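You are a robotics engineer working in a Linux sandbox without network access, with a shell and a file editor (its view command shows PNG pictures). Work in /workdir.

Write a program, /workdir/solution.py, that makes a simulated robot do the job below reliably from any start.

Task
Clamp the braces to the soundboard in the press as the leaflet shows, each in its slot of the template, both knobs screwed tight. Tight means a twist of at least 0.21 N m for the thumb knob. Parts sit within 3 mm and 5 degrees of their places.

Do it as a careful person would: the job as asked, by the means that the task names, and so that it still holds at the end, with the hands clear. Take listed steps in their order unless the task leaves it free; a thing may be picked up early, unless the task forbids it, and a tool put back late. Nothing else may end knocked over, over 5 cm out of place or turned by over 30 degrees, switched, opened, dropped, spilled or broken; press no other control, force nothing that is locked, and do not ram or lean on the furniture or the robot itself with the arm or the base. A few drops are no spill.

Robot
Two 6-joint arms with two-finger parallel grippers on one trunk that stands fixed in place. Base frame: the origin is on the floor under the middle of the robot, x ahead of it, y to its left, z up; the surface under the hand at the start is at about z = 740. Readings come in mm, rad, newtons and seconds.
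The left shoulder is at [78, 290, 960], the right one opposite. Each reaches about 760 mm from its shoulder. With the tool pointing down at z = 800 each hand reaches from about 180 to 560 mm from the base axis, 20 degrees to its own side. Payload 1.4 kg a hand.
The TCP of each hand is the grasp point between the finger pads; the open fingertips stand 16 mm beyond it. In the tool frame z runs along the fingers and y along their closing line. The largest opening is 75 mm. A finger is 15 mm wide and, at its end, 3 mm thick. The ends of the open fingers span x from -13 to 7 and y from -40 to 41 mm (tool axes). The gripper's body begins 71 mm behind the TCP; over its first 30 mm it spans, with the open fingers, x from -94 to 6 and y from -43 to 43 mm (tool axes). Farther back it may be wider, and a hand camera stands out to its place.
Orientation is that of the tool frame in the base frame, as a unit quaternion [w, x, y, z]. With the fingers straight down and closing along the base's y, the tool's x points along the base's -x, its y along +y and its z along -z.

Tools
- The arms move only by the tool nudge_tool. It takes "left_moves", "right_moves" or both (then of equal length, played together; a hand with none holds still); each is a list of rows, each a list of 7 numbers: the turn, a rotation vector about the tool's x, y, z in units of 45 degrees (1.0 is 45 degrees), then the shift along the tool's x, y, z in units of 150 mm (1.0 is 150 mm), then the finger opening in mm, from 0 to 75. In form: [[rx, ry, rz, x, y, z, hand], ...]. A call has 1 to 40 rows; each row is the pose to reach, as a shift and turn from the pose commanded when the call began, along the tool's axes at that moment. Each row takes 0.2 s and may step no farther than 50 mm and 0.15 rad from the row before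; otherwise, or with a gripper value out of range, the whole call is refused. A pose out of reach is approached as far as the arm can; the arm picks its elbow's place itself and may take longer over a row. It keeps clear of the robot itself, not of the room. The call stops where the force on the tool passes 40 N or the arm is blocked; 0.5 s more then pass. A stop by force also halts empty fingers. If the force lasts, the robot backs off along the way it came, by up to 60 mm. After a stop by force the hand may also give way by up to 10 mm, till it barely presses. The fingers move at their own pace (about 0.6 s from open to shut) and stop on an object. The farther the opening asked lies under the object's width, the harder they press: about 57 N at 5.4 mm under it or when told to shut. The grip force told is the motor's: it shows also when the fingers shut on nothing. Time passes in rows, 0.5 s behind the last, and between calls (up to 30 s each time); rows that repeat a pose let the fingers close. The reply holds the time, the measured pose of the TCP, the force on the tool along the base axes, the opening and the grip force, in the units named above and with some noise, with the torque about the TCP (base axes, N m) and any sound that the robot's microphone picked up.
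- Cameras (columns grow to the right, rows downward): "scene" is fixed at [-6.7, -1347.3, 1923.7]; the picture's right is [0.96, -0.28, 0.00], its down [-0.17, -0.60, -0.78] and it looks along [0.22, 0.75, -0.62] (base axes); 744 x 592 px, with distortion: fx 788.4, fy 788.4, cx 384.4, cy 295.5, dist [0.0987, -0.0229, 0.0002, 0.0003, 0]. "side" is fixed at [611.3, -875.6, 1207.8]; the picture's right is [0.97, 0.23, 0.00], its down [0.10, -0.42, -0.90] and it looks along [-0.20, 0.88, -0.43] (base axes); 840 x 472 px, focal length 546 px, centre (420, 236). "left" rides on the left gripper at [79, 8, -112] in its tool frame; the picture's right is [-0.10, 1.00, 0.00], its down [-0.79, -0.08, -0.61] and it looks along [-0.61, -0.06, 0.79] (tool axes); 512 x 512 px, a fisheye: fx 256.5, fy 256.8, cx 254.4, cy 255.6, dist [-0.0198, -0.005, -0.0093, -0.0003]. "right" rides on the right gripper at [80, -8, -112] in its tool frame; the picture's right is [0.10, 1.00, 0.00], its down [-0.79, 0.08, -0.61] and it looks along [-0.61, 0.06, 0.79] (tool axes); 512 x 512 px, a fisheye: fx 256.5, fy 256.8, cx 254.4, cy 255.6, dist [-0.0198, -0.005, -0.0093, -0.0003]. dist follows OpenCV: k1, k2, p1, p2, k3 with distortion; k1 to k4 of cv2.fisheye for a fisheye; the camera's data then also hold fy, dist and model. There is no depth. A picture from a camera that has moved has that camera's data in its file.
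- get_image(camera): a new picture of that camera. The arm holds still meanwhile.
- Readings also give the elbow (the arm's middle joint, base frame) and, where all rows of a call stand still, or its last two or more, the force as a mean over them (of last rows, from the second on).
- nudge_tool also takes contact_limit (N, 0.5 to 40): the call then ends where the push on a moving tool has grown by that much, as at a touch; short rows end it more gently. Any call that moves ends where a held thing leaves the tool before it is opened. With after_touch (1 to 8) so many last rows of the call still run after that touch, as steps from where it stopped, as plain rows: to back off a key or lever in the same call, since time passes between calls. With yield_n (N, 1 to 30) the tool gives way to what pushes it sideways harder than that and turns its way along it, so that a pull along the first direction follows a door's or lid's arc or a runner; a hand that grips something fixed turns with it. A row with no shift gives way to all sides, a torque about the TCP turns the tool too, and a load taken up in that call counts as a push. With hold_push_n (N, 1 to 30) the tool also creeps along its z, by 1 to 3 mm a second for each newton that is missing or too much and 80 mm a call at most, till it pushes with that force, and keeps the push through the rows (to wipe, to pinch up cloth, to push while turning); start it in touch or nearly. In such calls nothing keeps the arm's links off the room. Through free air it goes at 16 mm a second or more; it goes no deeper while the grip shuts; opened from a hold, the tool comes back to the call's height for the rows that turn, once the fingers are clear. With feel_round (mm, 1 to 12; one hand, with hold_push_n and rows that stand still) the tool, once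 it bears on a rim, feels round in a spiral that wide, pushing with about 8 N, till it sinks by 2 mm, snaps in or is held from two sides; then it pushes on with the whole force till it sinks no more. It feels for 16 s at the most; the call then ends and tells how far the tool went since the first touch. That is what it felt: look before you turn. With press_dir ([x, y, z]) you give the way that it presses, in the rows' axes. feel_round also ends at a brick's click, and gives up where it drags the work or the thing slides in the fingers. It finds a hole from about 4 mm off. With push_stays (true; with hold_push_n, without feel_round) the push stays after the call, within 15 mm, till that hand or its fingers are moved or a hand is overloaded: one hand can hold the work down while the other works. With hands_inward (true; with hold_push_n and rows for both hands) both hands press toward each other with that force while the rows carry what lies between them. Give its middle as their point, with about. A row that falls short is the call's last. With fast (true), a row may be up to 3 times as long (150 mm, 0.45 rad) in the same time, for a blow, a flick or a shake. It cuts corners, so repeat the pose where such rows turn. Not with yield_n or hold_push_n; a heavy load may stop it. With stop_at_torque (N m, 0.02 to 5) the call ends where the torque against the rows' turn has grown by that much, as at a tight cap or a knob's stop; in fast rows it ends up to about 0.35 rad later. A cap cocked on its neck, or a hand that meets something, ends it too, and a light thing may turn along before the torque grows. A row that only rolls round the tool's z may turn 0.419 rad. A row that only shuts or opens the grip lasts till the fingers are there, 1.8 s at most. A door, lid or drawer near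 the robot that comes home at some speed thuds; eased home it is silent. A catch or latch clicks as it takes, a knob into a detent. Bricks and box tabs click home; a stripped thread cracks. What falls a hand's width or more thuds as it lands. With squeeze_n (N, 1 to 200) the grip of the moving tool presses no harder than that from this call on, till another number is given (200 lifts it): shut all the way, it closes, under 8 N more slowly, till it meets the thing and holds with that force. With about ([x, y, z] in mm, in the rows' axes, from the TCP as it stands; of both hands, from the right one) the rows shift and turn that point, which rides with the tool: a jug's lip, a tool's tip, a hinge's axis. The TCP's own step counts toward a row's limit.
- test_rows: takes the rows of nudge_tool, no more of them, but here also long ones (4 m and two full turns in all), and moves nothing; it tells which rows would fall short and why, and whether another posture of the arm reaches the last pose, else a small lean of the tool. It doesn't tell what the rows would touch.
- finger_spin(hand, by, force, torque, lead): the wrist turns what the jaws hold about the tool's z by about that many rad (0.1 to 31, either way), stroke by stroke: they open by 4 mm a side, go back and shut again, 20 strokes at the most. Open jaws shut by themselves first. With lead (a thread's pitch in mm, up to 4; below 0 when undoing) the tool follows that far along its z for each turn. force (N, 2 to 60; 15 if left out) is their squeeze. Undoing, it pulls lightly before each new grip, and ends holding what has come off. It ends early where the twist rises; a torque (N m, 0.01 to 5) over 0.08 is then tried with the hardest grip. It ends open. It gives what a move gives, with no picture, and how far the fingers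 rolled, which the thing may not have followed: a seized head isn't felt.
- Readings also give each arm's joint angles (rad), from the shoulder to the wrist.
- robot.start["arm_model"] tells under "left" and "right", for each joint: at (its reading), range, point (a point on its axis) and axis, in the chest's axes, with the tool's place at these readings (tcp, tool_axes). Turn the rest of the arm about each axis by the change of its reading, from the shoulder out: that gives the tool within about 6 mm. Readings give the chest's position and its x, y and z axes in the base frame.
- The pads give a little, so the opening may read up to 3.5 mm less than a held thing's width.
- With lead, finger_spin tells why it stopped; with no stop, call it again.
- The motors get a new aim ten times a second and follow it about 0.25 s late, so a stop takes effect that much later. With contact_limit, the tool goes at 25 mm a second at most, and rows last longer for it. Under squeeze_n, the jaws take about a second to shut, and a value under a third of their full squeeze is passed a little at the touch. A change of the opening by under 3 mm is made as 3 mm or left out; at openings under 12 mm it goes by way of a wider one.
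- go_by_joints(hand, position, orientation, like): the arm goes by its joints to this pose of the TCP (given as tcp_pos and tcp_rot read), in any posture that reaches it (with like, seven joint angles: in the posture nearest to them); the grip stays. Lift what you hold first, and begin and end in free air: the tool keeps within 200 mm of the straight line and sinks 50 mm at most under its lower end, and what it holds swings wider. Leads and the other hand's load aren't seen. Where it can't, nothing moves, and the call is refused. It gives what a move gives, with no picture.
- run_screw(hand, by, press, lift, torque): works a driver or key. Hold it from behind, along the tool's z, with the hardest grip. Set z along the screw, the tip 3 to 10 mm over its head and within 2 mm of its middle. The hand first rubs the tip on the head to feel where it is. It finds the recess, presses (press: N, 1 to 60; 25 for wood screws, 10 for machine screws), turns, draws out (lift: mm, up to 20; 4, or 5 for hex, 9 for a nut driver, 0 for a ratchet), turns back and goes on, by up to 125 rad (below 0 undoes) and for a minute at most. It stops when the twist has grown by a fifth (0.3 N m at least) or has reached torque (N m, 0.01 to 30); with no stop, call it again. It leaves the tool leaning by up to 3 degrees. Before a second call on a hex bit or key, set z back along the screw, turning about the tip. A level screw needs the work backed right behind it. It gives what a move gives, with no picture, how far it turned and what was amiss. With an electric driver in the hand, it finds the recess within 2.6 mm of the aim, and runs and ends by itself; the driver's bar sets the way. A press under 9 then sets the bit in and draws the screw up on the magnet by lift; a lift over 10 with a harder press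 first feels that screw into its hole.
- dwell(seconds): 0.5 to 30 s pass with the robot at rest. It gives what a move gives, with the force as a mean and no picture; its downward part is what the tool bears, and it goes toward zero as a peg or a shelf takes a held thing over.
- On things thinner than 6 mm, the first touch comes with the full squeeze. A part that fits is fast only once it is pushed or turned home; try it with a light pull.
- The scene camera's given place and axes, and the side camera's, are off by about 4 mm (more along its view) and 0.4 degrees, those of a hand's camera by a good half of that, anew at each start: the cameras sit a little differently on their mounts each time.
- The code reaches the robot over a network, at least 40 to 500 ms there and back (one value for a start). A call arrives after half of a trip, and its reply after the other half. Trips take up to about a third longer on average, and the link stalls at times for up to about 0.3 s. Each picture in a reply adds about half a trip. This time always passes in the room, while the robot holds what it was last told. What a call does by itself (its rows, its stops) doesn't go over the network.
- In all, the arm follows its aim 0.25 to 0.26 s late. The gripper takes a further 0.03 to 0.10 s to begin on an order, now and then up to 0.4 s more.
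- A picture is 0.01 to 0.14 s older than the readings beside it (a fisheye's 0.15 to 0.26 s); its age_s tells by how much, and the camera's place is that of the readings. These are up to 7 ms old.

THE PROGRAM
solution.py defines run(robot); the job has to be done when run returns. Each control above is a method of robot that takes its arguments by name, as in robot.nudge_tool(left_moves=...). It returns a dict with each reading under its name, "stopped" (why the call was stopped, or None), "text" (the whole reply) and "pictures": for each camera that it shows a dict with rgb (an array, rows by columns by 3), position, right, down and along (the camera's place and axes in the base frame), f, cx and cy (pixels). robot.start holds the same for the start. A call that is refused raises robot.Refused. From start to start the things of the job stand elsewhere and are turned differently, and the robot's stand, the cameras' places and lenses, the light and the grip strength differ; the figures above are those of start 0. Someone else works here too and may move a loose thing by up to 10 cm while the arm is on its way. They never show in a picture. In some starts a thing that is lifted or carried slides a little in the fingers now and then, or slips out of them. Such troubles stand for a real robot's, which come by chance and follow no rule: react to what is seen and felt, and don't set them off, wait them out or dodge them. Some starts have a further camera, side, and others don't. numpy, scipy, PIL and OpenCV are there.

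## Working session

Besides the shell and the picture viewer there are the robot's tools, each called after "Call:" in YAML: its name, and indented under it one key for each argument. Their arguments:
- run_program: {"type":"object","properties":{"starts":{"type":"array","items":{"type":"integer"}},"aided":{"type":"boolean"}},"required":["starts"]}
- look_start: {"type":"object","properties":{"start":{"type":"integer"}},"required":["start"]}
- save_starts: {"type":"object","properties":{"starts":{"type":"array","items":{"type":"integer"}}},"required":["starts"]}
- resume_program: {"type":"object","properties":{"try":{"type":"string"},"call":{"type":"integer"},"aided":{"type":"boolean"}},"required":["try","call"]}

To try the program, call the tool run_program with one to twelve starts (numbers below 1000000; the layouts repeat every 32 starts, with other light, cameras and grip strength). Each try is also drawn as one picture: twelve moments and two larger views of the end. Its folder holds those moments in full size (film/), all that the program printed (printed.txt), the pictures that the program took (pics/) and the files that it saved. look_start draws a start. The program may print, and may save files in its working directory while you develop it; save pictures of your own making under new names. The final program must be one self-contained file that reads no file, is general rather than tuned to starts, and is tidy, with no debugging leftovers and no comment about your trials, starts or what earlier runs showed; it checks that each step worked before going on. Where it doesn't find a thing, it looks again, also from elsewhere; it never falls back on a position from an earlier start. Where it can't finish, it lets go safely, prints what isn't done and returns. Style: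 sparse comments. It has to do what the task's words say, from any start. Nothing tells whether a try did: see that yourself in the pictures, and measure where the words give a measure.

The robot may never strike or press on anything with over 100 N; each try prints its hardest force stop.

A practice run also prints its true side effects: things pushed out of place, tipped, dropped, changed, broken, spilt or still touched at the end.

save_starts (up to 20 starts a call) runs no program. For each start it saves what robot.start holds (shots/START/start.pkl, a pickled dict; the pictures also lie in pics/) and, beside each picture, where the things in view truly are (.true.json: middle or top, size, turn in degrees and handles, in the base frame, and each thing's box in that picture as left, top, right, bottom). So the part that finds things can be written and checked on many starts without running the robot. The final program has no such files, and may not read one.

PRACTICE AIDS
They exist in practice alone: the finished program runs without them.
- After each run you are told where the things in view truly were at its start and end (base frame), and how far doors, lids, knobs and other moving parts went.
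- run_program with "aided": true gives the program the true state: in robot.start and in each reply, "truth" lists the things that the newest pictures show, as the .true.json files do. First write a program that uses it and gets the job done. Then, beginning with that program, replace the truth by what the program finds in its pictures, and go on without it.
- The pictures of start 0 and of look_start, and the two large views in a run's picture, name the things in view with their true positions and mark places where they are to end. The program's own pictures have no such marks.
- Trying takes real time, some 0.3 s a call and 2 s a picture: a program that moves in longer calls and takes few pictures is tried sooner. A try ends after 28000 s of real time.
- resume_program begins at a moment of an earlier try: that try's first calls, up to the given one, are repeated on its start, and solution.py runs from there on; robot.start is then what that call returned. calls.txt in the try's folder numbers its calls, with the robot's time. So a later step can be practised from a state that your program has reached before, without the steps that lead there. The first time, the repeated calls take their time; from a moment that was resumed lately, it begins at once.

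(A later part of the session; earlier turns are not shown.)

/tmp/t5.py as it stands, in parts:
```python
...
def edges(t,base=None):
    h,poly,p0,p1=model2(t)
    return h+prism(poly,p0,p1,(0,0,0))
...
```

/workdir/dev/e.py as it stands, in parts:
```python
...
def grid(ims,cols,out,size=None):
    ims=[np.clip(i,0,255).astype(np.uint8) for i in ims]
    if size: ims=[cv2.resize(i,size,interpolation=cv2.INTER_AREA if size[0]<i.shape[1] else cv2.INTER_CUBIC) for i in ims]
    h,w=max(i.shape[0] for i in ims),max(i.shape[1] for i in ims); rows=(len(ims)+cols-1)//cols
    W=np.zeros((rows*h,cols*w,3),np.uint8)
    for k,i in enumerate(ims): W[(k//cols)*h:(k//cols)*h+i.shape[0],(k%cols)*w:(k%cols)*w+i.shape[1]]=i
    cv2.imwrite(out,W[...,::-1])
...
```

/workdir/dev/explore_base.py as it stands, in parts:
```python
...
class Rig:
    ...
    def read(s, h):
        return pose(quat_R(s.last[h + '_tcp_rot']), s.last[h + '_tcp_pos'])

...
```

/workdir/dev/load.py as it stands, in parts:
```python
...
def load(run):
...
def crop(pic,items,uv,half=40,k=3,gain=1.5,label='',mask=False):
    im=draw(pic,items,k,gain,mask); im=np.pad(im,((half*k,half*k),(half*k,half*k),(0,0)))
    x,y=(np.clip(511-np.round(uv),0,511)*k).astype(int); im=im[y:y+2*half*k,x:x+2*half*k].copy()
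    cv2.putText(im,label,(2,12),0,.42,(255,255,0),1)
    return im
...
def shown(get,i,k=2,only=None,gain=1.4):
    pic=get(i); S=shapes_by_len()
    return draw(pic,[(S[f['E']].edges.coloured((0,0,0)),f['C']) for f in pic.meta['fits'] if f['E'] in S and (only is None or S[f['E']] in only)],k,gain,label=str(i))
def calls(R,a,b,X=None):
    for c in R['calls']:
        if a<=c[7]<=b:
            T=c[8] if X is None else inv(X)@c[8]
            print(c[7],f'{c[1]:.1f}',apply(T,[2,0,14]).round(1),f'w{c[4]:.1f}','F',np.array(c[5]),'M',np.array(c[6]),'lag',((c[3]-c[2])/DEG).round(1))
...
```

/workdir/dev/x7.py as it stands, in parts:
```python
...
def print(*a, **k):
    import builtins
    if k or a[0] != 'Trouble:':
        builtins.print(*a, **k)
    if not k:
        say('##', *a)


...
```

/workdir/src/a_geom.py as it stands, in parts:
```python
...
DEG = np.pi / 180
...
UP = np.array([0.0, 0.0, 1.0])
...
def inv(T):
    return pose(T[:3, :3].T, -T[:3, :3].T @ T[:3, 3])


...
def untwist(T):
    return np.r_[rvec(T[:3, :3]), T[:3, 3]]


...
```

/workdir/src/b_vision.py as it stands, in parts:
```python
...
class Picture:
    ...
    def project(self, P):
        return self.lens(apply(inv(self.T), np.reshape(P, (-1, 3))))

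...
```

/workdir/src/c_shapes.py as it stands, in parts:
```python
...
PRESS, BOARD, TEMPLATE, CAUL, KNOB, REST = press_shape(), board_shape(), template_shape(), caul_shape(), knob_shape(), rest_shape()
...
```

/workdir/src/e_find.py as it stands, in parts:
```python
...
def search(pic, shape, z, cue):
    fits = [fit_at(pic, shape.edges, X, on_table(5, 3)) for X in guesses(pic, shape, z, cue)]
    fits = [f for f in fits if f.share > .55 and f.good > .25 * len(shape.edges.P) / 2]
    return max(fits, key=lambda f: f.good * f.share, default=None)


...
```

Call:
run_program:
  starts: [0,1,2,3,6,7,9,24]
  aided: true

```text
start 0: the program ran to its end; ended at 1770 s after 1044 calls; force stops 0; side effects: none; picture: runs/043_start0/film.png
truly, at the start (base frame, mm): spruce soundboard middle [378.0, 399.0, 765.0], turned 180.0 degrees; orange template middle [404.0, -168.0, 767.0], turned 180.0 degrees; cross brace middle [244.0, -252.0, 748.0], turned 46.0 degrees; cross brace middle [316.0, -332.0, 752.0], turned 2.0 degrees; tail block middle [695.0, -229.0, 748.0], turned -65.0 degrees; fan brace middle [594.0, -402.0, 748.0], turned -176.0 degrees; fan brace middle [488.0, -389.0, 748.0], turned -176.0 degrees; fan brace middle [611.0, -182.0, 748.0], turned 98.0 degrees; clear caul middle [306.0, 104.0, 757.0], turned -91.0 degrees; thumb knob middle [599.0, 425.0, 748.0], turned -78.0 degrees; thumb knob middle [520.0, 573.0, 748.0], turned 87.0 degrees; press base middle [485.0, 90.0, 774.0], turned -90.0 degrees; brace holder middle [410.0, -309.0, 743.0], turned -88.0 degrees; soundboard rest middle [363.0, 399.0, 752.0], turned -90.0 degrees; template rest middle [389.0, -168.0, 752.0], turned -90.0 degrees
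truly, at the end (base frame, mm): spruce soundboard middle [485.0, 90.0, 765.0], turned -90.0 degrees; orange template middle [485.0, 91.0, 770.0], turned -90.0 degrees; cross brace middle [484.0, 179.0, 774.0], turned 180.0 degrees; cross brace middle [485.0, 101.0, 774.0], turned 0.0 degrees; tail block middle [485.0, -10.0, 774.0], turned 0.0 degrees; fan brace middle [484.0, 45.0, 774.0], turned -90.0 degrees; fan brace middle [435.0, -63.0, 767.0], turned 134.0 degrees; fan brace middle [518.0, 46.0, 774.0], turned 97.0 degrees; clear caul middle [485.0, 90.0, 799.0], turned -90.0 degrees; thumb knob middle [484.0, -41.0, 808.0], turned -109.0 degrees; thumb knob middle [485.0, 221.0, 808.0], turned 40.0 degrees; soundboard rest middle [363.0, 399.0, 752.0], turned -90.0 degrees; brace holder middle [410.0, -309.0, 743.0], turned -88.0 degrees; template rest middle [388.0, -168.0, 752.0], turned -90.0 degrees
left: [] real 1357

start 1: the program ran to its end; ended at 2032 s after 1274 calls; force stops 0; side effects: none; picture: runs/043_start1/film.png
truly, at the start (base frame, mm): spruce soundboard middle [483.0, 267.0, 765.0], turned -180.0 degrees; orange template middle [511.0, -255.0, 767.0], turned 179.0 degrees; cross brace middle [693.0, -232.0, 748.0], turned 14.0 degrees; cross brace middle [666.0, -322.0, 748.0], turned 162.0 degrees; tail block middle [331.0, -348.0, 748.0], turned -105.0 degrees; fan brace middle [365.0, -494.0, 748.0], turned 140.0 degrees; fan brace middle [742.0, -472.0, 748.0], turned -179.0 degrees; fan brace middle [462.0, -472.0, 748.0], turned -175.0 degrees; clear caul middle [383.0, 2.0, 757.0], turned -92.0 degrees; thumb knob middle [558.0, 395.0, 748.0], turned -44.0 degrees; thumb knob middle [381.0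, 441.0, 748.0], turned -111.0 degrees; soundboard rest middle [468.0, 267.0, 752.0], turned -90.0 degrees; press base middle [585.0, -10.0, 774.0], turned -90.0 degrees; brace holder middle [504.0, -402.0, 743.0], turned -90.0 degrees; template rest middle [496.0, -255.0, 752.0], turned -91.0 degrees
truly, at the end (base frame, mm): spruce soundboard middle [565.0, -16.0, 765.0], turned -98.0 degrees; orange template middle [566.0, -17.0, 770.0], turned -98.0 degrees; cross brace middle [577.0, 70.0, 774.0], turned -8.0 degrees; cross brace middle [596.0, -237.0, 760.0], turned -136.0 degrees; tail block middle [552.0, -116.0, 774.0], turned 172.0 degrees; fan brace middle [593.0, -66.0, 774.0], turned 89.0 degrees; fan brace middle [526.0, -57.0, 774.0], turned 75.0 degrees; fan brace middle [559.0, -61.0, 774.0], turned -98.0 degrees; clear caul middle [565.0, -16.0, 799.0], turned -98.0 degrees; thumb knob middle [583.0, 113.0, 808.0], turned -89.0 degrees; thumb knob middle [599.0, 265.0, 754.0], turned 53.0 degrees; brace holder middle [504.0, -402.0, 743.0], turned -90.0 degrees; soundboard rest middle [468.0, 270.0, 752.0], turned -88.0 degrees; template rest middle [496.0, -255.0, 752.0], turned -91.0 degrees
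left: [] real 1678

start 2: the program ran to its end; ended at 1693 s after 984 calls; force stops 0; side effects: none; picture: runs/043_start2/film.png
truly, at the start (base frame, mm): spruce soundboard middle [343.0, 318.0, 765.0], turned 178.0 degrees; orange template middle [410.0, -219.0, 767.0], turned 180.0 degrees; cross brace middle [622.0, -290.0, 748.0], turned 20.0 degrees; cross brace middle [237.0, -64.0, 748.0], turned 93.0 degrees; tail block middle [284.0, -465.0, 748.0], turned 162.0 degrees; fan brace middle [498.0, -524.0, 748.0], turned -139.0 degrees; fan brace middle [422.0, -455.0, 748.0], turned -165.0 degrees; fan brace middle [483.0, -299.0, 748.0], turned -177.0 degrees; clear caul middle [319.0, 37.0, 757.0], turned -87.0 degrees; thumb knob middle [578.0, 394.0, 748.0], turned -170.0 degrees; thumb knob middle [471.0, 542.0, 748.0], turned 97.0 degrees; press base middle [485.0, 40.0, 774.0], turned -90.0 degrees; soundboard rest middle [328.0, 319.0, 752.0], turned -92.0 degrees; brace holder middle [404.0, -352.0, 743.0], turned -90.0 degrees; template rest middle [395.0, -218.0, 752.0], turned -90.0 degrees; leaflet middle [736.0, -19.0, 873.0], turned -99.0 degrees
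truly, at the end (base frame, mm): spruce soundboard middle [485.0, 40.0, 765.0], turned -90.0 degrees; orange template middle [485.0, 40.0, 770.0], turned -90.0 degrees; cross brace middle [485.0, 51.0, 774.0], turned 180.0 degrees; cross brace middle [484.0, 129.0, 774.0], turned 180.0 degrees; tail block middle [484.0, -60.0, 774.0], turned 0.0 degrees; fan brace middle [485.0, -4.0, 774.0], turned -90.0 degrees; fan brace middle [518.0, -4.0, 774.0], turned -83.0 degrees; fan brace middle [435.0, -94.0, 773.0], turned -123.0 degrees; clear caul middle [485.0, 40.0, 799.0], turned -90.0 degrees; thumb knob middle [484.0, -91.0, 808.0], turned 133.0 degrees; thumb knob middle [485.0, 171.0, 808.0], turned 38.0 degrees; soundboard rest middle [329.0, 319.0, 752.0], turned -92.0 degrees; brace holder middle [404.0, -352.0, 743.0], turned -90.0 degrees; template rest middle [395.0, -218.0, 752.0], turned -90.0 degrees
left: [] real 1344

start 3: the program ran to its end; ended at 393 s after 209 calls; force stops 0; side effects: none; picture: runs/043_start3/film.png
truly, at the start (base frame, mm): spruce soundboard middle [548.0, 189.0, 765.0], turned -176.0 degrees; orange template middle [460.0, -369.0, 767.0], turned 180.0 degrees; cross brace middle [393.0, -644.0, 748.0], turned -123.0 degrees; cross brace middle [307.0, -350.0, 748.0], turned 102.0 degrees; tail block middle [275.0, -480.0, 748.0], turned -100.0 degrees; fan brace middle [679.0, -385.0, 748.0], turned 24.0 degrees; fan brace middle [520.0, -441.0, 748.0], turned -7.0 degrees; fan brace middle [605.0, -583.0, 748.0], turned -141.0 degrees; clear caul middle [352.0, -107.0, 757.0], turned -89.0 degrees; thumb knob middle [315.0, 230.0, 748.0], turned 57.0 degrees; thumb knob middle [352.0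, 366.0, 748.0], turned 32.0 degrees; template rest middle [445.0, -368.0, 752.0], turned -90.0 degrees; brace holder middle [454.0, -502.0, 743.0], turned -90.0 degrees; press base middle [535.0, -110.0, 774.0], turned -90.0 degrees; soundboard rest middle [533.0, 188.0, 752.0], turned -86.0 degrees
truly, at the end (base frame, mm): spruce soundboard middle [552.0, -110.0, 765.0], turned -83.0 degrees; orange template middle [460.0, -369.0, 767.0], turned 180.0 degrees; cross brace middle [393.0, -644.0, 748.0], turned -123.0 degrees; cross brace middle [307.0, -350.0, 748.0], turned 102.0 degrees; tail block middle [275.0, -480.0, 748.0], turned -100.0 degrees; fan brace middle [679.0, -385.0, 748.0], turned 24.0 degrees; fan brace middle [520.0, -441.0, 748.0], turned -7.0 degrees; fan brace middle [605.0, -583.0, 748.0], turned -141.0 degrees; clear caul middle [352.0, -107.0, 757.0], turned -89.0 degrees; thumb knob middle [315.0, 230.0, 748.0], turned 57.0 degrees; thumb knob middle [352.0, 366.0, 748.0], turned 32.0 degrees; brace holder middle [454.0, -502.0, 743.0], turned -90.0 degrees; template rest middle [445.0, -368.0, 752.0], turned -90.0 degrees
left: ['the soundboard'] real 258

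start 6: the program ran to its end; ended at 1933 s after 1115 calls; force stops 0; side effects: none; picture: runs/043_start6/film.png
truly, at the start (base frame, mm): spruce soundboard middle [438.0, 359.0, 765.0], turned -176.0 degrees; orange template middle [458.0, -205.0, 767.0], turned -180.0 degrees; cross brace middle [273.0, -393.0, 748.0], turned -93.0 degrees; cross brace middle [493.0, -447.0, 748.0], turned -123.0 degrees; tail block middle [659.0, -368.0, 748.0], turned -90.0 degrees; fan brace middle [321.0, -272.0, 748.0], turned 43.0 degrees; fan brace middle [410.0, -444.0, 748.0], turned 131.0 degrees; fan brace middle [654.0, -187.0, 748.0], turned 86.0 degrees; clear caul middle [364.0, 50.0, 757.0], turned -89.0 degrees; thumb knob middle [380.0, 250.0, 748.0], turned 3.0 degrees; thumb knob middle [578.0, 403.0, 748.0], turned 66.0 degrees; template rest middle [443.0, -205.0, 752.0], turned -90.0 degrees; press base middle [535.0, 40.0, 774.0], turned -90.0 degrees; soundboard rest middle [423.0, 358.0, 752.0], turned -86.0 degrees; brace holder middle [454.0, -352.0, 743.0], turned -90.0 degrees
truly, at the end (base frame, mm): spruce soundboard middle [535.0, 39.0, 765.0], turned -90.0 degrees; orange template middle [535.0, 39.0, 770.0], turned -90.0 degrees; cross brace middle [273.0, -393.0, 748.0], turned -93.0 degrees; cross brace middle [410.0, -262.0, 757.0], turned -27.0 degrees; tail block middle [534.0, -60.0, 774.0], turned 180.0 degrees; fan brace middle [450.0, -146.0, 743.0], turned 14.0 degrees; fan brace middle [569.0, -6.0, 774.0], turned 97.0 degrees; fan brace middle [623.0, -116.0, 772.0], turned 89.0 degrees; clear caul middle [534.0, 39.0, 799.0], turned -90.0 degrees; thumb knob middle [332.0, 134.0, 748.0], turned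 -22.0 degrees; thumb knob middle [535.0, 171.0, 808.0], turned 35.0 degrees; soundboard rest middle [424.0, 358.0, 752.0], turned -86.0 degrees; brace holder middle [454.0, -352.0, 743.0], turned -90.0 degrees; template rest middle [443.0, -205.0, 752.0], turned -90.0 degrees
left: [] real 1455

start 7: the program ran to its end; ended at 3101 s after 2023 calls; force stops 0; side effects: none; picture: runs/043_start7/film.png
truly, at the start (base frame, mm): spruce soundboard middle [410.0, 215.0, 765.0], turned 180.0 degrees; orange template middle [401.0, -320.0, 767.0], turned 180.0 degrees; cross brace middle [422.0, -544.0, 748.0], turned 22.0 degrees; cross brace middle [286.0, -556.0, 748.0], turned 74.0 degrees; tail block middle [611.0, -569.0, 748.0], turned 1.0 degrees; fan brace middle [361.0, -399.0, 748.0], turned 1.0 degrees; fan brace middle [221.0, -357.0, 748.0], turned -80.0 degrees; fan brace middle [661.0, -408.0, 748.0], turned 12.0 degrees; clear caul middle [311.0, -80.0, 757.0], turned -93.0 degrees; thumb knob middle [427.0, 336.0, 748.0], turned 78.0 degrees; thumb knob middle [436.0, 466.0, 748.0], turned -67.0 degrees; soundboard rest middle [395.0, 215.0, 752.0], turned -90.0 degrees; brace holder middle [404.0, -452.0, 743.0], turned -90.0 degrees; template rest middle [386.0, -319.0, 752.0], turned -90.0 degrees
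truly, at the end (base frame, mm): spruce soundboard middle [485.0, -61.0, 765.0], turned -90.0 degrees; orange template middle [486.0, -60.0, 770.0], turned -90.0 degrees; cross brace middle [485.0, -50.0, 774.0], turned 0.0 degrees; cross brace middle [485.0, 28.0, 774.0], turned 0.0 degrees; tail block middle [535.0, -210.0, 772.0], turned 2.0 degrees; fan brace middle [434.0, -327.0, 751.0], turned -81.0 degrees; fan brace middle [486.0, -105.0, 774.0], turned -90.0 degrees; fan brace middle [520.0, -104.0, 774.0], turned -83.0 degrees; clear caul middle [485.0, -60.0, 799.0], turned -90.0 degrees; thumb knob middle [598.0, 180.0, 754.0], turned 100.0 degrees; thumb knob middle [485.0, 71.0, 808.0], turned -126.0 degrees; brace holder middle [404.0, -452.0, 743.0], turned -90.0 degrees; template rest middle [386.0, -319.0, 752.0], turned -90.0 degrees; soundboard rest middle [395.0, 215.0, 752.0], turned -90.0 degrees
left: [] real 2398

start 9: the program ran to its end; ended at 2757 s after 1519 calls; force stops 0; side effects: none; picture: runs/043_start9/film.png
truly, at the start (base frame, mm): spruce soundboard middle [478.0, 330.0, 765.0], turned 176.0 degrees; orange template middle [460.0, -219.0, 767.0], turned 180.0 degrees; cross brace middle [308.0, -213.0, 748.0], turned -40.0 degrees; cross brace middle [509.0, -295.0, 748.0], turned -167.0 degrees; tail block middle [418.0, -481.0, 748.0], turned -163.0 degrees; fan brace middle [623.0, -160.0, 748.0], turned -37.0 degrees; fan brace middle [645.0, -456.0, 748.0], turned 174.0 degrees; fan brace middle [662.0, -342.0, 748.0], turned -114.0 degrees; clear caul middle [343.0, 25.0, 757.0], turned -88.0 degrees; thumb knob middle [517.0, 487.0, 748.0], turned 131.0 degrees; thumb knob middle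 [293.0, 242.0, 748.0], turned 99.0 degrees; soundboard rest middle [463.0, 331.0, 752.0], turned -94.0 degrees; brace holder middle [454.0, -352.0, 743.0], turned -90.0 degrees; template rest middle [445.0, -218.0, 752.0], turned -90.0 degrees
truly, at the end (base frame, mm): spruce soundboard middle [535.0, 39.0, 765.0], turned -90.0 degrees; orange template middle [535.0, 40.0, 770.0], turned -90.0 degrees; cross brace middle [534.0, 129.0, 774.0], turned 0.0 degrees; cross brace middle [487.0, -248.0, 759.0], turned 172.0 degrees; tail block middle [535.0, -59.0, 774.0], turned -180.0 degrees; fan brace middle [594.0, -107.0, 767.0], turned -48.0 degrees; fan brace middle [534.0, -4.0, 774.0], turned -90.0 degrees; fan brace middle [568.0, -4.0, 774.0], turned -83.0 degrees; clear caul middle [535.0, 39.0, 799.0], turned -90.0 degrees; thumb knob middle [658.0, -9.0, 748.0], turned 125.0 degrees; thumb knob middle [535.0, 171.0, 808.0], turned 53.0 degrees; brace holder middle [454.0, -352.0, 743.0], turned -90.0 degrees; soundboard rest middle [464.0, 331.0, 752.0], turned -94.0 degrees; template rest middle [445.0, -218.0, 752.0], turned -90.0 degrees
left: [] real 1920

start 24: the program ran to its end; ended at 2658 s after 1356 calls; force stops 0; side effects: none; picture: runs/043_start24/film.png
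truly, at the start (base frame, mm): spruce soundboard middle [462.0, 227.0, 765.0], turned 173.0 degrees; orange template middle [450.0, -332.0, 767.0], turned -172.0 degrees; cross brace middle [391.0, -580.0, 748.0], turned -98.0 degrees; cross brace middle [323.0, -564.0, 748.0], turned -77.0 degrees; tail block middle [527.0, -567.0, 748.0], turned 69.0 degrees; fan brace middle [532.0, -254.0, 748.0], turned 4.0 degrees; fan brace middle [425.0, -506.0, 748.0], turned -13.0 degrees; fan brace middle [602.0, -517.0, 743.0], turned 160.0 degrees; clear caul middle [363.0, -71.0, 757.0], turned -93.0 degrees; thumb knob middle [353.0, 389.0, 748.0], turned 43.0 degrees; thumb knob middle [605.0, 424.0, 748.0], turned 150.0 degrees; template rest middle [435.0, -334.0, 752.0], turned -82.0 degrees; soundboard rest middle [447.0, 229.0, 752.0], turned -97.0 degrees; brace holder middle [454.0, -452.0, 743.0], turned -90.0 degrees; press base middle [535.0, -60.0, 774.0], turned -90.0 degrees
truly, at the end (base frame, mm): 
left: [] real 2499
```

```bash
cd /workdir; cat > dev/drops.py <<'EOF'
import sys,re,glob,ast
import numpy as np
for d in sorted(glob.glob(f'/workdir/runs/{sys.argv[1]}_start*')):
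    print('==',d.split('/')[-1]); line=''; at=None; last=None
    for l in open(d+'/log.txt'):
        m=re.search(r'c(\d+) p(\d+)\] ## Trouble: .*test drop of the (.*) at ([\d.]+), \[(.*)\]',l)
        if m:
            line+=f' [c{m[1]} p{m[2]} DROP {m[3][:5]} {m[4]} z{float(m[5].split()[2]):.0f}'; at=np.array([float(v) for v in m[5].split()]); last=None
        elif ' again ' in l and at is not None:
            T=ast.literal_eval(l[l.index('] [',l.index('again'))+2:])
            T=[t for t in T if not (t[0][2] in (774,808) and t[2]<3)]
            if T:
                t=min(T,key=lambda t:np.linalg.norm(np.array(t[0][:2])-at[:2])); line+=f' -> {t[0]} t{t[2]} d{np.linalg.norm(np.array(t[0][:2])-at[:2]):.0f}]'
            at=None
        elif '## Trouble' in l:
            k=re.sub(r'the (left|right) arm was stopped.*hand\): |; the commanded.*|\bthe ','',l.split('Trouble: ')[1].strip())[:34]
            line+='+' if k==last else f' !{k}'; last=k
            if 'GAVE UP' in l: print(' ',line); line=''
        elif ' stood ' in l: line+=' stood'
        elif '] done ' in l:
            if '!' in line or 'DROP' in line: print(' ',line,'OK')
            line=''; last=None
EOF
python3 dev/drops.py 043
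```

```text
== 043_start0
   [c117 p35 DROP cross 0.75 z797 -> [274, -160, 748] t0 d94] OK
   [c173 p49 DROP cross 0.44 z802 -> [315, -231, 744] t90 d104] stood OK
   [c256 p69 DROP fan b 0.24 z797 -> [514, -391, 748] t180 d26] OK
   [c312 p84 DROP fan b 0.71 z798 -> [594, -402, 748] t0 d77] OK
   [c385 p104 DROP fan b 0.69 z797 -> [435, -63, 767] t90 d83] !no fan brace is to be seen+++ !GAVE UP fan brace
   [c813 p294 DROP tail  0.13 z800 -> [699, -228, 748] t0 d4] OK
   [c862 p307 DROP caul 0.81 z794 -> [348, 69, 770] t15 d56] OK
   [c907 p321 DROP knob 0.61 z794 -> [543, 421, 748] t0 d161] OK
   [c976 p336 DROP knob 0.83 z796 -> [619, 73, 748] t0 d362] OK
== 043_start1
   [c148 p42 DROP cross 0.33 z797 -> [693, -232, 748] t0 d86] OK
   !cross brace is not where it was [c254 p67 DROP cross 0.47 z794 -> [596, -237, 760] t107 d86] !cross brace is not where it was++ !GAVE UP cross brace
   [c331 p94 DROP fan b 0.58 z802 -> [365, -494, 748] t0 d108] OK
   [c423 p119 DROP fan b 0.60 z797 -> [654, -345, 743] t90 d155] stood OK
   [c546 p145 DROP fan b 0.26 z796 -> [621, -335, 743] t90 d37] stood !fingers missed fan brace OK
   [c700 p175 DROP tail  0.21 z799 -> [387, -317, 748] t90 d61] OK
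   [c761 p190 DROP caul 0.77 z795 -> [445, 14, 772] t18 d63] OK
   [c823 p206 DROP knob 0.81 z796 -> [558, 395, 748] t0 d197] OK
   [c886 p221 DROP knob 0.06 z795 -> [599, 265, 754] t90 d38] !no knob is to be seen+++ !GAVE UP
== 043_start2
   [c109 p36 DROP cross 0.22 z795 -> [254, -66, 748] t0 d20] OK
   [c162 p50 DROP cross 0.93 z793 -> [264, -159, 748] t0 d381] OK
   [c229 p66 DROP fan b 0.12 z798 -> [422, -456, 748] t0 d4] OK
   [c275 p80 DROP fan b 0.39 z795 -> [512, -221, 743] t90 d81] OK
   [c330 p97 DROP fan b 0.87 z795 -> [435, -91, 773] t95 d150] !no fan brace is to be seen+++ !GAVE UP fan brace
   [c782 p286 DROP tail  0.87 z799 -> [366, -282, 748] t180 d206] OK
   [c844 p300 DROP caul 0.61 z792 -> [326, 36, 757] t0 d10] OK
   [c892 p315 DROP knob 0.59 z800 -> [519, 392, 748] t0 d169] OK
   [c946 p329 DROP knob 0.06 z794 -> [579, 392, 748] t0 d11] OK
== 043_start24
   !press is not where it was OK
   [c183 p57 DROP cross 0.23 z798 -> [369, -634, 748] t0 d85] OK
   !cross brace is not where it was++++ !GAVE UP cross brace
   [c308 p92 DROP fan b 0.82 z796 -> [548, -174, 781] t180 d86] !fingers missed fan brace+++ !GAVE UP fan brace
   !fingers missed fan brace++++ !GAVE UP fan brace
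   !fingers missed fan brace++ [c618 p166 DROP fan b 0.81 z797 -> [279, -429, 743] t90 d168] stood OK
   [c749 p190 DROP tail  0.81 z800 -> [545, -306, 748] t90 d266] !tail block does not go in OK
   [c1042 p241 DROP caul 0.06 z794 -> [365, -75, 757] t0 d4] !caul hangs on studs OK
   [c1232 p309 DROP knob 0.18 z799 -> [357, 389, 748] t0 d3] OK
   [c1283 p323 DROP knob 0.17 z799 -> [599, 391, 748] t0 d33] OK
== 043_start3
   !held thing left tool++ !fingers missed soundboard+ !GAVE UP
== 043_start6
   !cross brace is not where it was [c172 p58 DROP cross 0.79 z799 -> [273, -393, 748] t0 d208] !cross brace is not where it was++ !GAVE UP cross brace
   !cross brace is not where it was++++ !GAVE UP cross brace
   [c272 p91 DROP fan b 0.57 z795 -> [450, -146, 743] t90 d177] OK
   [c332 p108 DROP fan b 0.51 z795 -> [623, -116, 772] t0 d77] !fan brace is not where it was+++ !GAVE UP fan brace
   !fan brace is not where it was++++ !GAVE UP fan brace
   [c452 p148 DROP tail  0.48 z794 -> [502, -279, 748] t0 d180] OK
   !held thing left tool [c531 p166 DROP caul 0.24 z793 -> [364, 51, 757] t0 d2] OK
   [c589 p183 DROP knob 0.32 z796 -> [332, 134, 748] t180 d128] OK
   !no knob is to be seen++++ !GAVE UP
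== 043_start7
   [c132 p42 DROP cross 0.44 z799 -> [422, -544, 748] t0 d131] !cross brace does not go in OK
   [c324 p86 DROP cross 0.36 z797 -> [479, -514, 749] t91 d59] !cross brace is not where it was+ stood OK
   [c424 p114 DROP fan b 0.41 z796 -> [434, -327, 751] t90 d98] OK
   [c530 p141 DROP fan b 0.63 z795 -> [396, -260, 748] t0 d151] OK
   !no fan brace is to be seen++++ !GAVE UP fan brace
   [c1054 p372 DROP tail  0.97 z794 -> [535, -210, 772] t0 d365] !no tail block is to be seen+++ !GAVE UP tail block
   !caul is not where it was [c1486 p565 DROP caul 0.45 z793 -> [335, -3, 757] t0 d21] OK
   [c1547 p581 DROP knob 0.75 z797 -> [436, 466, 748] t0 d122] OK
   [c1607 p596 DROP knob 0.26 z793 -> [598, 180, 754] t90 d23] !no knob is to be seen+++ !GAVE UP
== 043_start9
   [c165 p48 DROP cross 0.58 z795 -> [487, -248, 759] t88 d52] OK
   !no cross brace is to be seen++ !cross brace is not where it was !no cross brace is to be seen !GAVE UP cross brace
   [c637 p249 DROP fan b 0.58 z794 -> [594, -107, 767] t90 d57] OK
   [c730 p281 DROP fan b 0.21 z797 -> [651, -437, 748] t0 d23] OK
   !no fan brace is to be seen++++ !GAVE UP fan brace
   [c1254 p510 DROP tail  0.23 z800 -> [476, -429, 748] t0 d84] OK
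   [c1307 p523 DROP caul 0.27 z793 -> [344, 25, 757] t0 d8] OK
   [c1370 p538 DROP knob 0.73 z795 -> [412, 208, 748] t0 d132] OK
   [c1424 p552 DROP knob 0.97 z795 -> [658, -9, 748] t0 d521] !knob cannot be reached+++ !GAVE UP
```

```bash
cd /workdir && cat > /tmp/t.py <<'EOF'
exec(open('/workdir/dev/load.py').read())
CASES=[('043_start0',104,(435,-63,767)),('043_start1',67,(596,-237,760)),('043_start1',221,(599,265,754)),('043_start2',97,(435,-91,773)),('043_start24',92,(548,-174,781)),('043_start6',108,(623,-116,772)),
('043_start7',114,(434,-327,751)),('043_start7',372,(535,-210,772)),('043_start7',596,(598,180,754)),('043_start9',48,(487,-248,759)),('043_start9',249,(594,-107,767)),('043_start6',183,(332,134,748))]
ims=[]
for run,p,P in CASES:
    R,get=load(run); best=None
    for i in range(p+1,min(p+14,len(R['pics']))):
        pic=get(i); uv=pic.project(np.array(P,float))[0]; d=np.linalg.norm(pic.T[:3,3]-P)
        if 30<uv[0]<480 and 30<uv[1]<480 and pic.free[int(uv[1]),int(uv[0])] and (best is None or d<best[0]): best=(d,i,pic,uv)
    d,i,pic,uv=best
    ims.append(crop(pic,[],uv,52,3,1.5,f'{run[4:]} p{i} d{d:.0f}'))
grid(ims,4,'/tmp/v.png')
EOF
python3 /tmp/t.py; grep -v "keys\|mend\|rub" runs/043_start3/log.txt | cut -c1-200 | sed -n 3,30p
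```

```text
[94s c48 p16] took @585,224 lean 0 soundboard left tilt 25 [39.39 37.48 -2.57] span 30.3 width 31.2 calls 10
[107s c55 p16] put [  0.     0.     0.42 495.29 181.95 764.  ]
[123s c63 p17] ## Trouble: the left arm was stopped: stopped in row 8 (left hand): the held thing left the tool; the commanded pose is now the measured one
[131s c68 p18] again soundboard [  0.01  -0.     0.47 489.84 177.82 764.42] [([489, 182, 765], -153, 0)]
[145s c76 p20] took @561,238 lean 0 soundboard left tilt 40 [91.96 16.73 -1.75] span 52.0 width 51.6 calls 8
[267s c157 p39] ## Trouble: the left arm was stopped: stopped in row 5 (left hand): the held thing left the tool; the commanded pose is now the measured one
[281s c163 p40] again soundboard [   0.01    0.      1.63  545.26 -117.68  764.36] [([544, -109, 765], -86, 0)]
[302s c171 p41] ## Trouble: the left arm was stopped: stopped in row 5 (left hand): the held thing left the tool; the commanded pose is now the measured one
[316s c177 p42] again soundboard [   0.01    0.      1.69  552.64 -117.52  765.01] [([552, -110, 765], -83, 0)]
[337s c185 p43] ## Trouble: the fingers missed the soundboard
[351s c191 p44] again soundboard [   0.01    0.01    1.69  552.74 -118.57  764.79] [([552, -110, 765], -83, 0)]
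[376s c202 p45] ## Trouble: the fingers missed the soundboard
[376s c202 p45] ## Trouble: GAVE UP 
[393s c209 p45] ## left: ['the soundboard'] real 258
```

View /tmp/v.png

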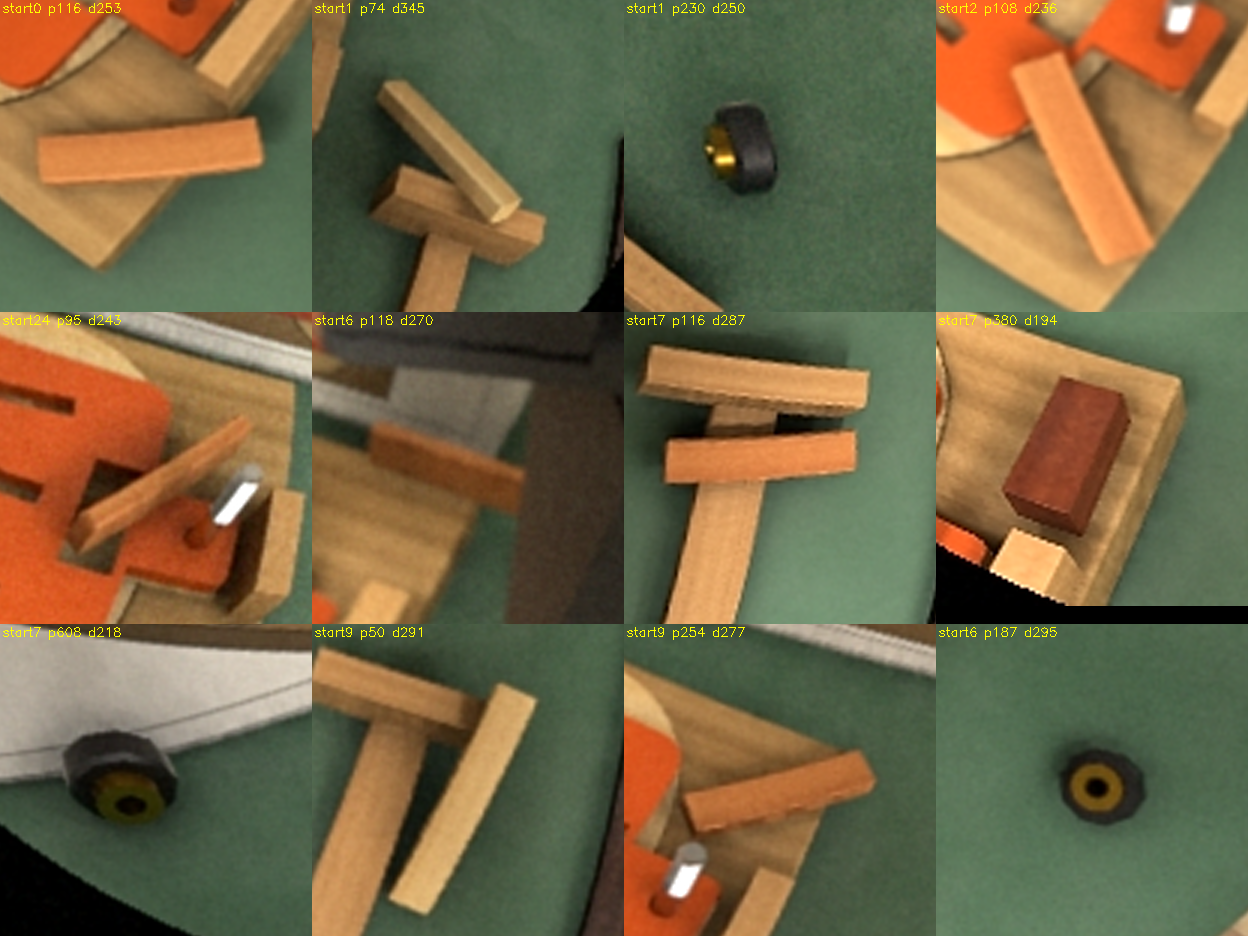

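```bash
cd /workdir && sed -n 7,200p runs/043_start3/log.txt | grep -v mend | cut -c1-150 | head -60; cat > /tmp/t.py <<'EOF'
exec(open('/workdir/dev/load.py').read())
R,get=load('043_start3')
grid([shown(get,i,1) for i in (21,24,30,36,39,40)],3,'/tmp/v.png')
EOF
python3 /tmp/t.py
```

```text
[145s c76 p20] took @561,238 lean 0 soundboard left tilt 40 [91.96 16.73 -1.75] span 52.0 width 51.6 calls 8
[165s c90 p24]    keys [-1.17 -1.99  7.78 -1.15 -1.24  4.3 ] shares [0.94, 0.94, 0.4, 0.27, 0.91]
[167s c92 p25]    keys [-0.42 -0.35  0.42 -0.41  0.44 -0.38] shares [0.97, 0.97, 0.5, 0.52, 0.9]
[174s c94 p25]    rub False [-0.4  0.   0. ]: [-0.3 -2.8  2.1] [-5.5 -2.5  2.2]
[174s c95 p26]    keys [-4.83 -2.66  1.25 -4.82 -4.51  0.45] shares [0.95, 0.95, 0.94, 0.43, 0.9]
[204s c117 p30]    keys [-0.65 -0.76  6.91 -0.57 -0.56  0.47] shares [0.92, 0.92, 0.42, 0.26, 0.88]
[207s c119 p31]    keys [-1.87 -2.12  4.81 -1.84 -2.31  0.44] shares [0.92, 0.92, 0.93, 0.5, 0.89]
[214s c121 p31]    rub False [-1.9 -2.2  2.6]: [ 0.5 -0.9  1.8] [-5.  -2.9  1.5]
[214s c122 p32]    keys [-4.28 -2.53  0.57 -4.27 -5.31  0.48] shares [0.95, 0.95, 0.95, 0.5, 0.91]
[242s c143 p36]    keys [-0.56 -0.14  5.96 -0.52  0.8   1.  ] shares [0.95, 0.95, 0.47, 0.27, 0.91]
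[244s c145 p37]    keys [-0.93 -0.28  2.66 -0.91  0.45 -0.46] shares [0.95, 0.95, 0.47, 0.45, 0.9]
[252s c147 p37]    rub False [-0.9  0.1  1.1]: [-0.5 -2.2  3.2] [-6.6 -4.5  5. ]
[252s c148 p38]    keys [-5.6  -3.58  2.82 -5.52 -9.59  0.39] shares [0.95, 0.95, 0.96, 0.47, 0.89]
[267s c157 p39] ## Trouble: the left arm was stopped: stopped in row 5 (left hand): the held thing left the tool; the commanded pose is now the measur
[281s c163 p40] again soundboard [   0.01    0.      1.63  545.26 -117.68  764.36] [([544, -109, 765], -86, 0)]
[302s c171 p41] ## Trouble: the left arm was stopped: stopped in row 5 (left hand): the held thing left the tool; the commanded pose is now the measur
[316s c177 p42] again soundboard [   0.01    0.      1.69  552.64 -117.52  765.01] [([552, -110, 765], -83, 0)]
[337s c185 p43] ## Trouble: the fingers missed the soundboard
[351s c191 p44] again soundboard [   0.01    0.01    1.69  552.74 -118.57  764.79] [([552, -110, 765], -83, 0)]
[376s c202 p45] ## Trouble: the fingers missed the soundboard
[376s c202 p45] ## Trouble: GAVE UP 
[393s c209 p45] ## left: ['the soundboard'] real 258
```

View /tmp/v.png

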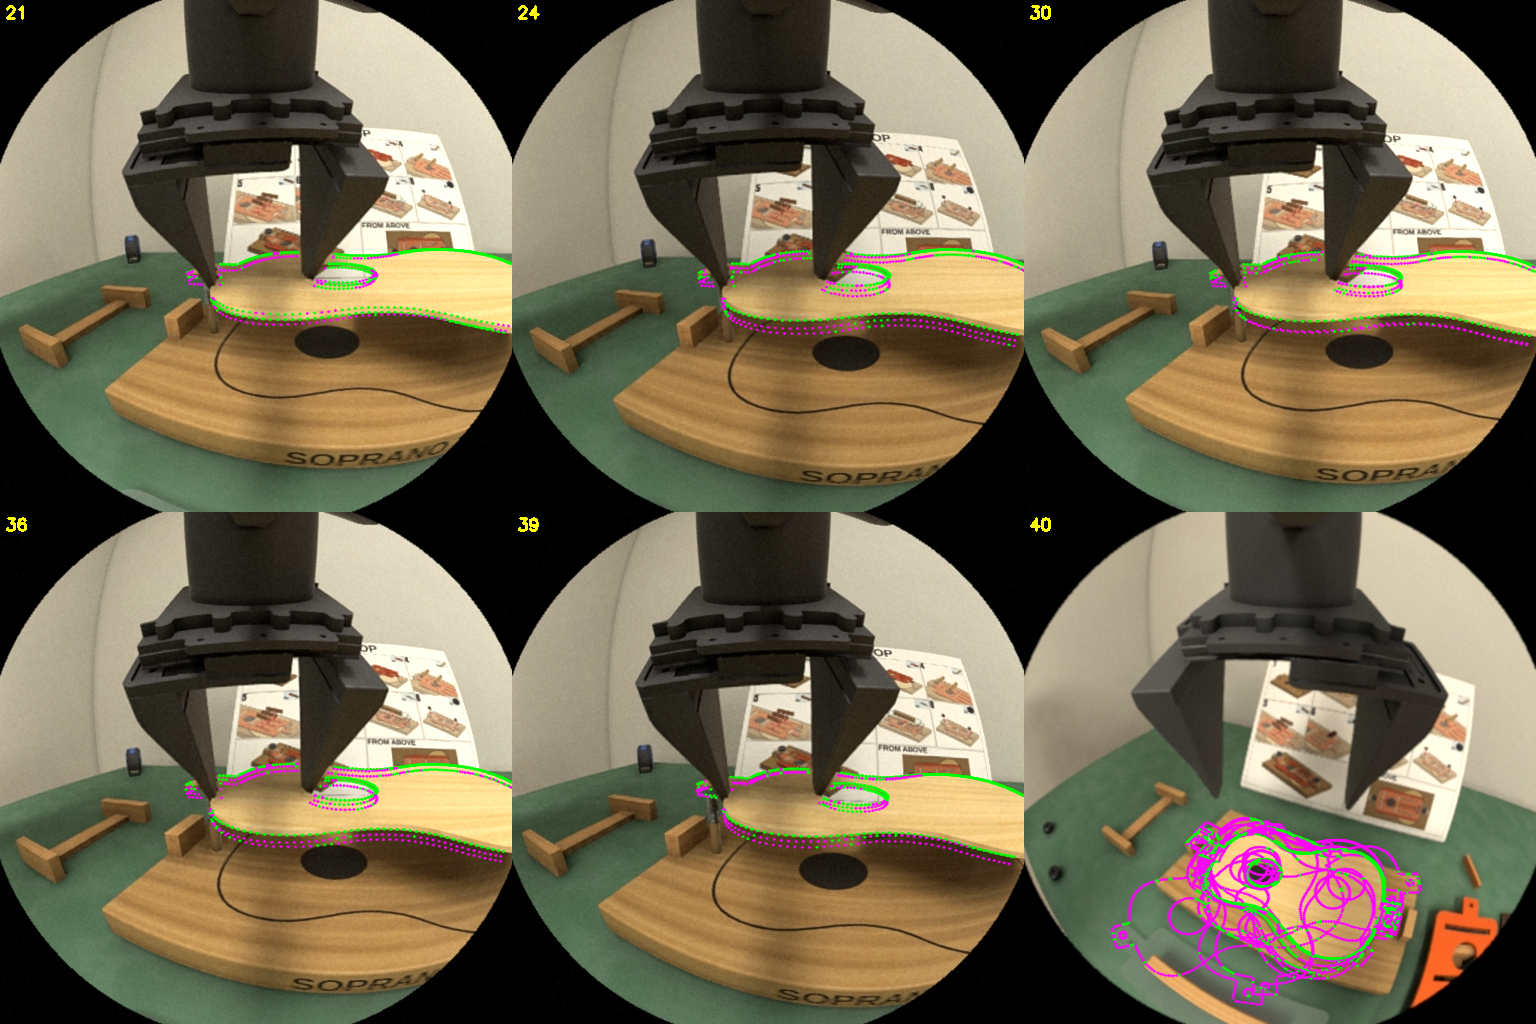

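```bash
cd /workdir && cat > /tmp/t.py <<'EOF'
exec(open('/workdir/dev/load.py').read())
R,get=load('043_start3')
print([t for t in R['pics'][25]['truth'] if 'sound' in t['name'] or 'press' in t['name']])
for i in range(21,46):
    m=R['pics'][i]; F=m['fits']
    tb=[t for t in m['truth'] if t['name'].startswith('spruce')]
    B=max([f for f in F if f['E']==len(BOARD.edges.P)],key=lambda f:f['share'])
    P=[f for f in F if f['E']!=len(BOARD.edges.P)]
    rel=untwist(inv(P[-1]['C'])@B['C'])/[DEG,DEG,DEG,1,1,1] if P else ''
    print(i,rel,'hand',untwist(inv(inv(R['pics'][21]['eye']@R['pics'][21]['fits'][0]['C']))@inv(m['eye']@B['C']))/[DEG,DEG,DEG,1,1,1],round(m['width'],1),[(t['centre'],t['yaw'],t['tilt']) for t in tb])
X=R['pics'][25]['T']@R['pics'][25]['fits'][-1]['C']
calls(R,88,96,X); calls(R,152,157,X); X=R['pics'][41]['T']@R['pics'][41]['fits'][-1]['C']; calls(R,166,171,X); print(R['calls'][0][8].shape)
for c in R['calls']:
    if c[7] in (169,184,201): print(c[7],np.degrees(np.arccos(-c[8][2,2])),c[4])
EOF
python3 /tmp/t.py
```

```text
[{'name': 'spruce soundboard', 'centre': [536.0, -111.0, 810.0], 'size': [288.0, 170.0, 2.0], 'yaw': -90.0, 'tilt': 0, 'foot_top_z': [808.0, 812.0]}, {'name': 'press base', 'centre': [535.0, -110.0, 774.0], 'size': [328.0, 184.0, 69.0], 'yaw': -90.0, 'tilt': 0, 'foot_top_z': [740.0, 809.0]}, {'name': 'soundboard rest', 'centre': [533.0, 188.0, 752.0], 'size': [80.0, 164.0, 24.0], 'yaw': -86.0, 'tilt': 0, 'foot_top_z': [740.0, 764.0]}]
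21 [-0.52 -0.25 -1.48 -6.16  7.26 48.57] hand [-0.42  1.09 -0.11 -1.86 -0.04  0.43] 51.4 [([528.0, -117.0, 813.0], -92.0, 0)]
22 [-2.02 -0.68  0.09 -0.08 -2.41 50.56] hand [-0.32  1.24 -0.15 -2.15  0.16  0.85] 51.4 [([538.0, -110.0, 816.0], -90.0, 2)]
23 [-1.5  -0.12  0.02 -2.04 -0.18 50.34] hand [-0.24  1.38 -0.19 -2.38  0.11  1.2 ] 51.4 [([536.0, -112.0, 815.0], -90.0, 1)]
24 [-2.11 -0.76 -0.18 -1.16 -1.62 51.04] hand [-0.22  1.41 -0.28 -2.55 -0.09  1.68] 51.4 [([537.0, -111.0, 816.0], -90.0, 2)]
25 [ 0.18 -0.18 -0.17 -0.42  0.05 45.02] hand [-0.3  -0.63 -0.11 -2.59 -0.3   1.73] 51.1 [([536.0, -111.0, 810.0], -90.0, 0)]
26 [-1.39 -0.18  0.4  -4.82 -3.58 45.85] hand [ 0.04  0.47 -0.26 -2.78 -0.1   1.65] 51.1 [([540.0, -115.0, 810.0], -90.0, 1)]
27 [-1.51 -0.06  0.39 -5.1  -3.93 47.75] hand [ 0.06  0.52 -0.25 -2.81 -0.1   1.66] 51.1 [([540.0, -115.0, 812.0], -90.0, 1)]
28 [-1.92 -1.2   0.12 -0.01 -0.5  48.14] hand [ 0.23  0.87 -0.24 -2.85  0.03  1.47] 51.1 [([536.0, -110.0, 813.0], -90.0, 2)]
29 [-2.01 -1.01 -0.13 -1.45 -0.24 48.5 ] hand [ 0.29  1.05 -0.26 -2.87  0.02  1.41] 51.1 [([536.0, -112.0, 813.0], -90.0, 2)]
30 [-2.23 -1.41 -0.07 -0.61 -0.66 48.69] hand [ 0.37  1.13 -0.32 -3.05 -0.12  1.78] 51.1 [([537.0, -111.0, 813.0], -90.0, 3)]
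31 [-2.13 -0.95  0.03 -1.85 -2.32 47.59] hand [ 0.41  0.73 -0.2  -3.   -0.1   1.68] 51.1 [([538.0, -112.0, 812.0], -90.0, 2)]
32 [-1.12 -0.03  0.61 -4.28 -3.92 45.53] hand [ 0.65  1.37 -0.3  -3.2  -0.04  1.75] 50.9 [([540.0, -114.0, 810.0], -89.0, 1)]
33 [-1.43  0.15  0.68 -4.74 -4.98 48.34] hand [ 0.69  1.45 -0.24 -3.09  0.03  1.46] 50.9 [([541.0, -115.0, 813.0], -89.0, 1)]
34 [-1.36 -0.85 -0.31 -0.12  0.49 48.06] hand [ 0.74  1.52 -0.25 -3.11 -0.01  1.41] 50.9 [([535.0, -110.0, 813.0], -90.0, 2)]
35 [-1.83 -1.32 -0.12  1.03 -0.46 48.51] hand [ 0.83  1.67 -0.31 -3.25 -0.05  1.68] 50.9 [([537.0, -109.0, 813.0], -90.0, 2)]
36 [-1.71 -1.08 -0.22 -0.54  0.33 48.48] hand [ 1.02  1.96 -0.35 -3.33  0.05  1.66] 50.9 [([536.0, -111.0, 813.0], -90.0, 2)]
37 [-0.75 -0.68 -0.16 -0.92  0.08 46.1 ] hand [ 1.01  0.91 -0.25 -3.27  0.06  1.57] 50.9 [([536.0, -111.0, 811.0], -90.0, 1)]
38 [-0.26 -0.53  1.33 -5.57 -6.78 46.55] hand [ 2.65  0.67 -0.84 -3.57  0.56  0.74] 50.4 [([543.0, -116.0, 811.0], -89.0, 0)]
39 [-0.35 -1.3   1.67 -6.4  -8.73 48.29] hand [ 3.74  0.82 -1.37 -3.79  0.91  0.22] 50.2 [([545.0, -117.0, 813.0], -88.0, 1)]
40  hand [   0.51   21.38    3.29  -76.41  -72.58 -201.87] 74.9 [([544.0, -109.0, 765.0], -86.0, 0)]
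41  hand [  0.28  -3.79   2.72 -17.45  -1.08 -28.7 ] 61.2 [([544.0, -109.0, 765.0], -86.0, 0)]
42  hand [   2.67   20.82    7.09  -81.48  -75.22 -195.6 ] 74.9 [([552.0, -110.0, 765.0], -83.0, 0)]
43  hand [  0.01  -8.5    3.01 -13.33  -1.78 -25.6 ] 60.7 [([552.0, -110.0, 765.0], -83.0, 0)]
44  hand [   2.32   20.89    7.    -85.72  -73.54 -191.55] 74.9 [([552.0, -110.0, 765.0], -83.0, 0)]
45  hand [  0.91  -8.56   2.83 -16.13  -3.8  -30.18] 61.2 [([552.0, -110.0, 765.0], -83.0, 0)]
88 163.1 [90.6 13.6 51.4] w51.4 F [ 1.3 -1.4 -0.3] M [0.06 0.03 0.05] lag [ 0.  -0.2 -0.5  0.1 -0.4  0.5]
89 164.6 [90.6 13.8 51.2] w51.4 F [-1.1  0.5 -1.3] M [ 0.02 -0.03 -0.01] lag [-0.  -0.3 -0.4 -0.3 -0.   0.1]
91 167.0 [91.6 14.7 44.6] w51.1 F [-2.8  1.5  0.3] M [-0.07 -0.06 -0.13] lag [ 0.  -1.  -0.3 -0.3  0.2  0. ]
93 171.2 [91.7 11.8 45. ] w51.1 F [ 1.  -3.   0.3] M [-0.03  0.03  0.01] lag [ 0.3  1.4 -2.6  2.5  0.3  0.3]
94 174.5 [86.5 12.7 45.4] w51.1 F [-1.9  3.5 -0.9] M [ 0.    0.   -0.01] lag [-0.6 -1.7  3.4 -2.5 -0.2 -0.9]
96 176.9 [86.2 12.2 47.3] w51.1 F [-1.2  0.9 -1.1] M [ 0.02  0.02 -0.01] lag [ 0.1  0.1 -0.2 -0.   0.2 -0.1]
152 258.9 [91.5 13.6 54.8] w49.4 F [ 1.4 -0.4 -1.4] M [ 0.02  0.03 -0.02] lag [ 0.1 -0.2 -0.4  0.3  0.3 -0.2]
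153 260.6 [91.2 14.  54.7] w49.4 F [ 1.8 -3.3 -1. ] M [-0.02  0.03  0.02] lag [ 0.1 -0.3 -0.3  0.2  0.2 -0.1]
154 262.1 [91.4 14.2 54.8] w49.4 F [-2.   0.5 -0.1] M [-0.03 -0.02  0.  ] lag [-0.  -0.3 -0.2  0.1  0.1  0. ]
155 263.6 [91.5 14.1 54.8] w49.4 F [-0.5  0.2 -0.6] M [-0.05 -0.03  0.01] lag [ 0.  -0.3 -0.2  0.2  0.2 -0.1]
156 265.1 [93.1 14.9 54.3] w49.4 F [-1.   0.1 -0.9] M [-0.05 -0.01  0.  ] lag [ 0.1 -0.3 -0.3 -0.   0.2 -0.1]
157 267.1 [91.8 15.7 53.5] w30.0 F [ 0.3  0.4 -0.3] M [ 0.   -0.02  0.01] lag [ 0.  -0.4 -0.3  0.2  0.4 -0. ]
167 294.9 [95.2 18.4  8.9] w61.2 F [-2.1  1.7 -0.2] M [-0.02 -0.01  0.01] lag [ 0.4 -2.1 -2.3  3.5  0.5 -0.3]
168 296.6 [92.6 16.8  9.2] w61.2 F [ 1.4 -1.3 -0.3] M [0.   0.   0.01] lag [ 0.1 -0.  -0.7  0.9  0.3 -0.1]
169 298.1 [92.8 17.1  4.9] w61.2 F [-1.9  2.7 -1.3] M [-0.06 -0.06  0.  ] lag [-0.  -0.7 -0.1  0.3 -0.1 -0.5]
170 299.4 [90.  15.5  5.5] w49.2 F [-1.4  1.6 -0.8] M [-0.05  0.01 -0.06] lag [-0.  -0.2 -0.3  0.9  0.1 -0.4]
171 302.2 [88.5 14.5 31.9] w13.2 F [ 0.2 -0.4  0.2] M [ 0.   -0.03  0.02] lag [ 0.   2.2  1.2 -2.   0.3  0.5]
(4, 4)
169 44.37314017802762 61.2
184 49.25507397713751 45.1
201 49.277751342568656 45.4
```

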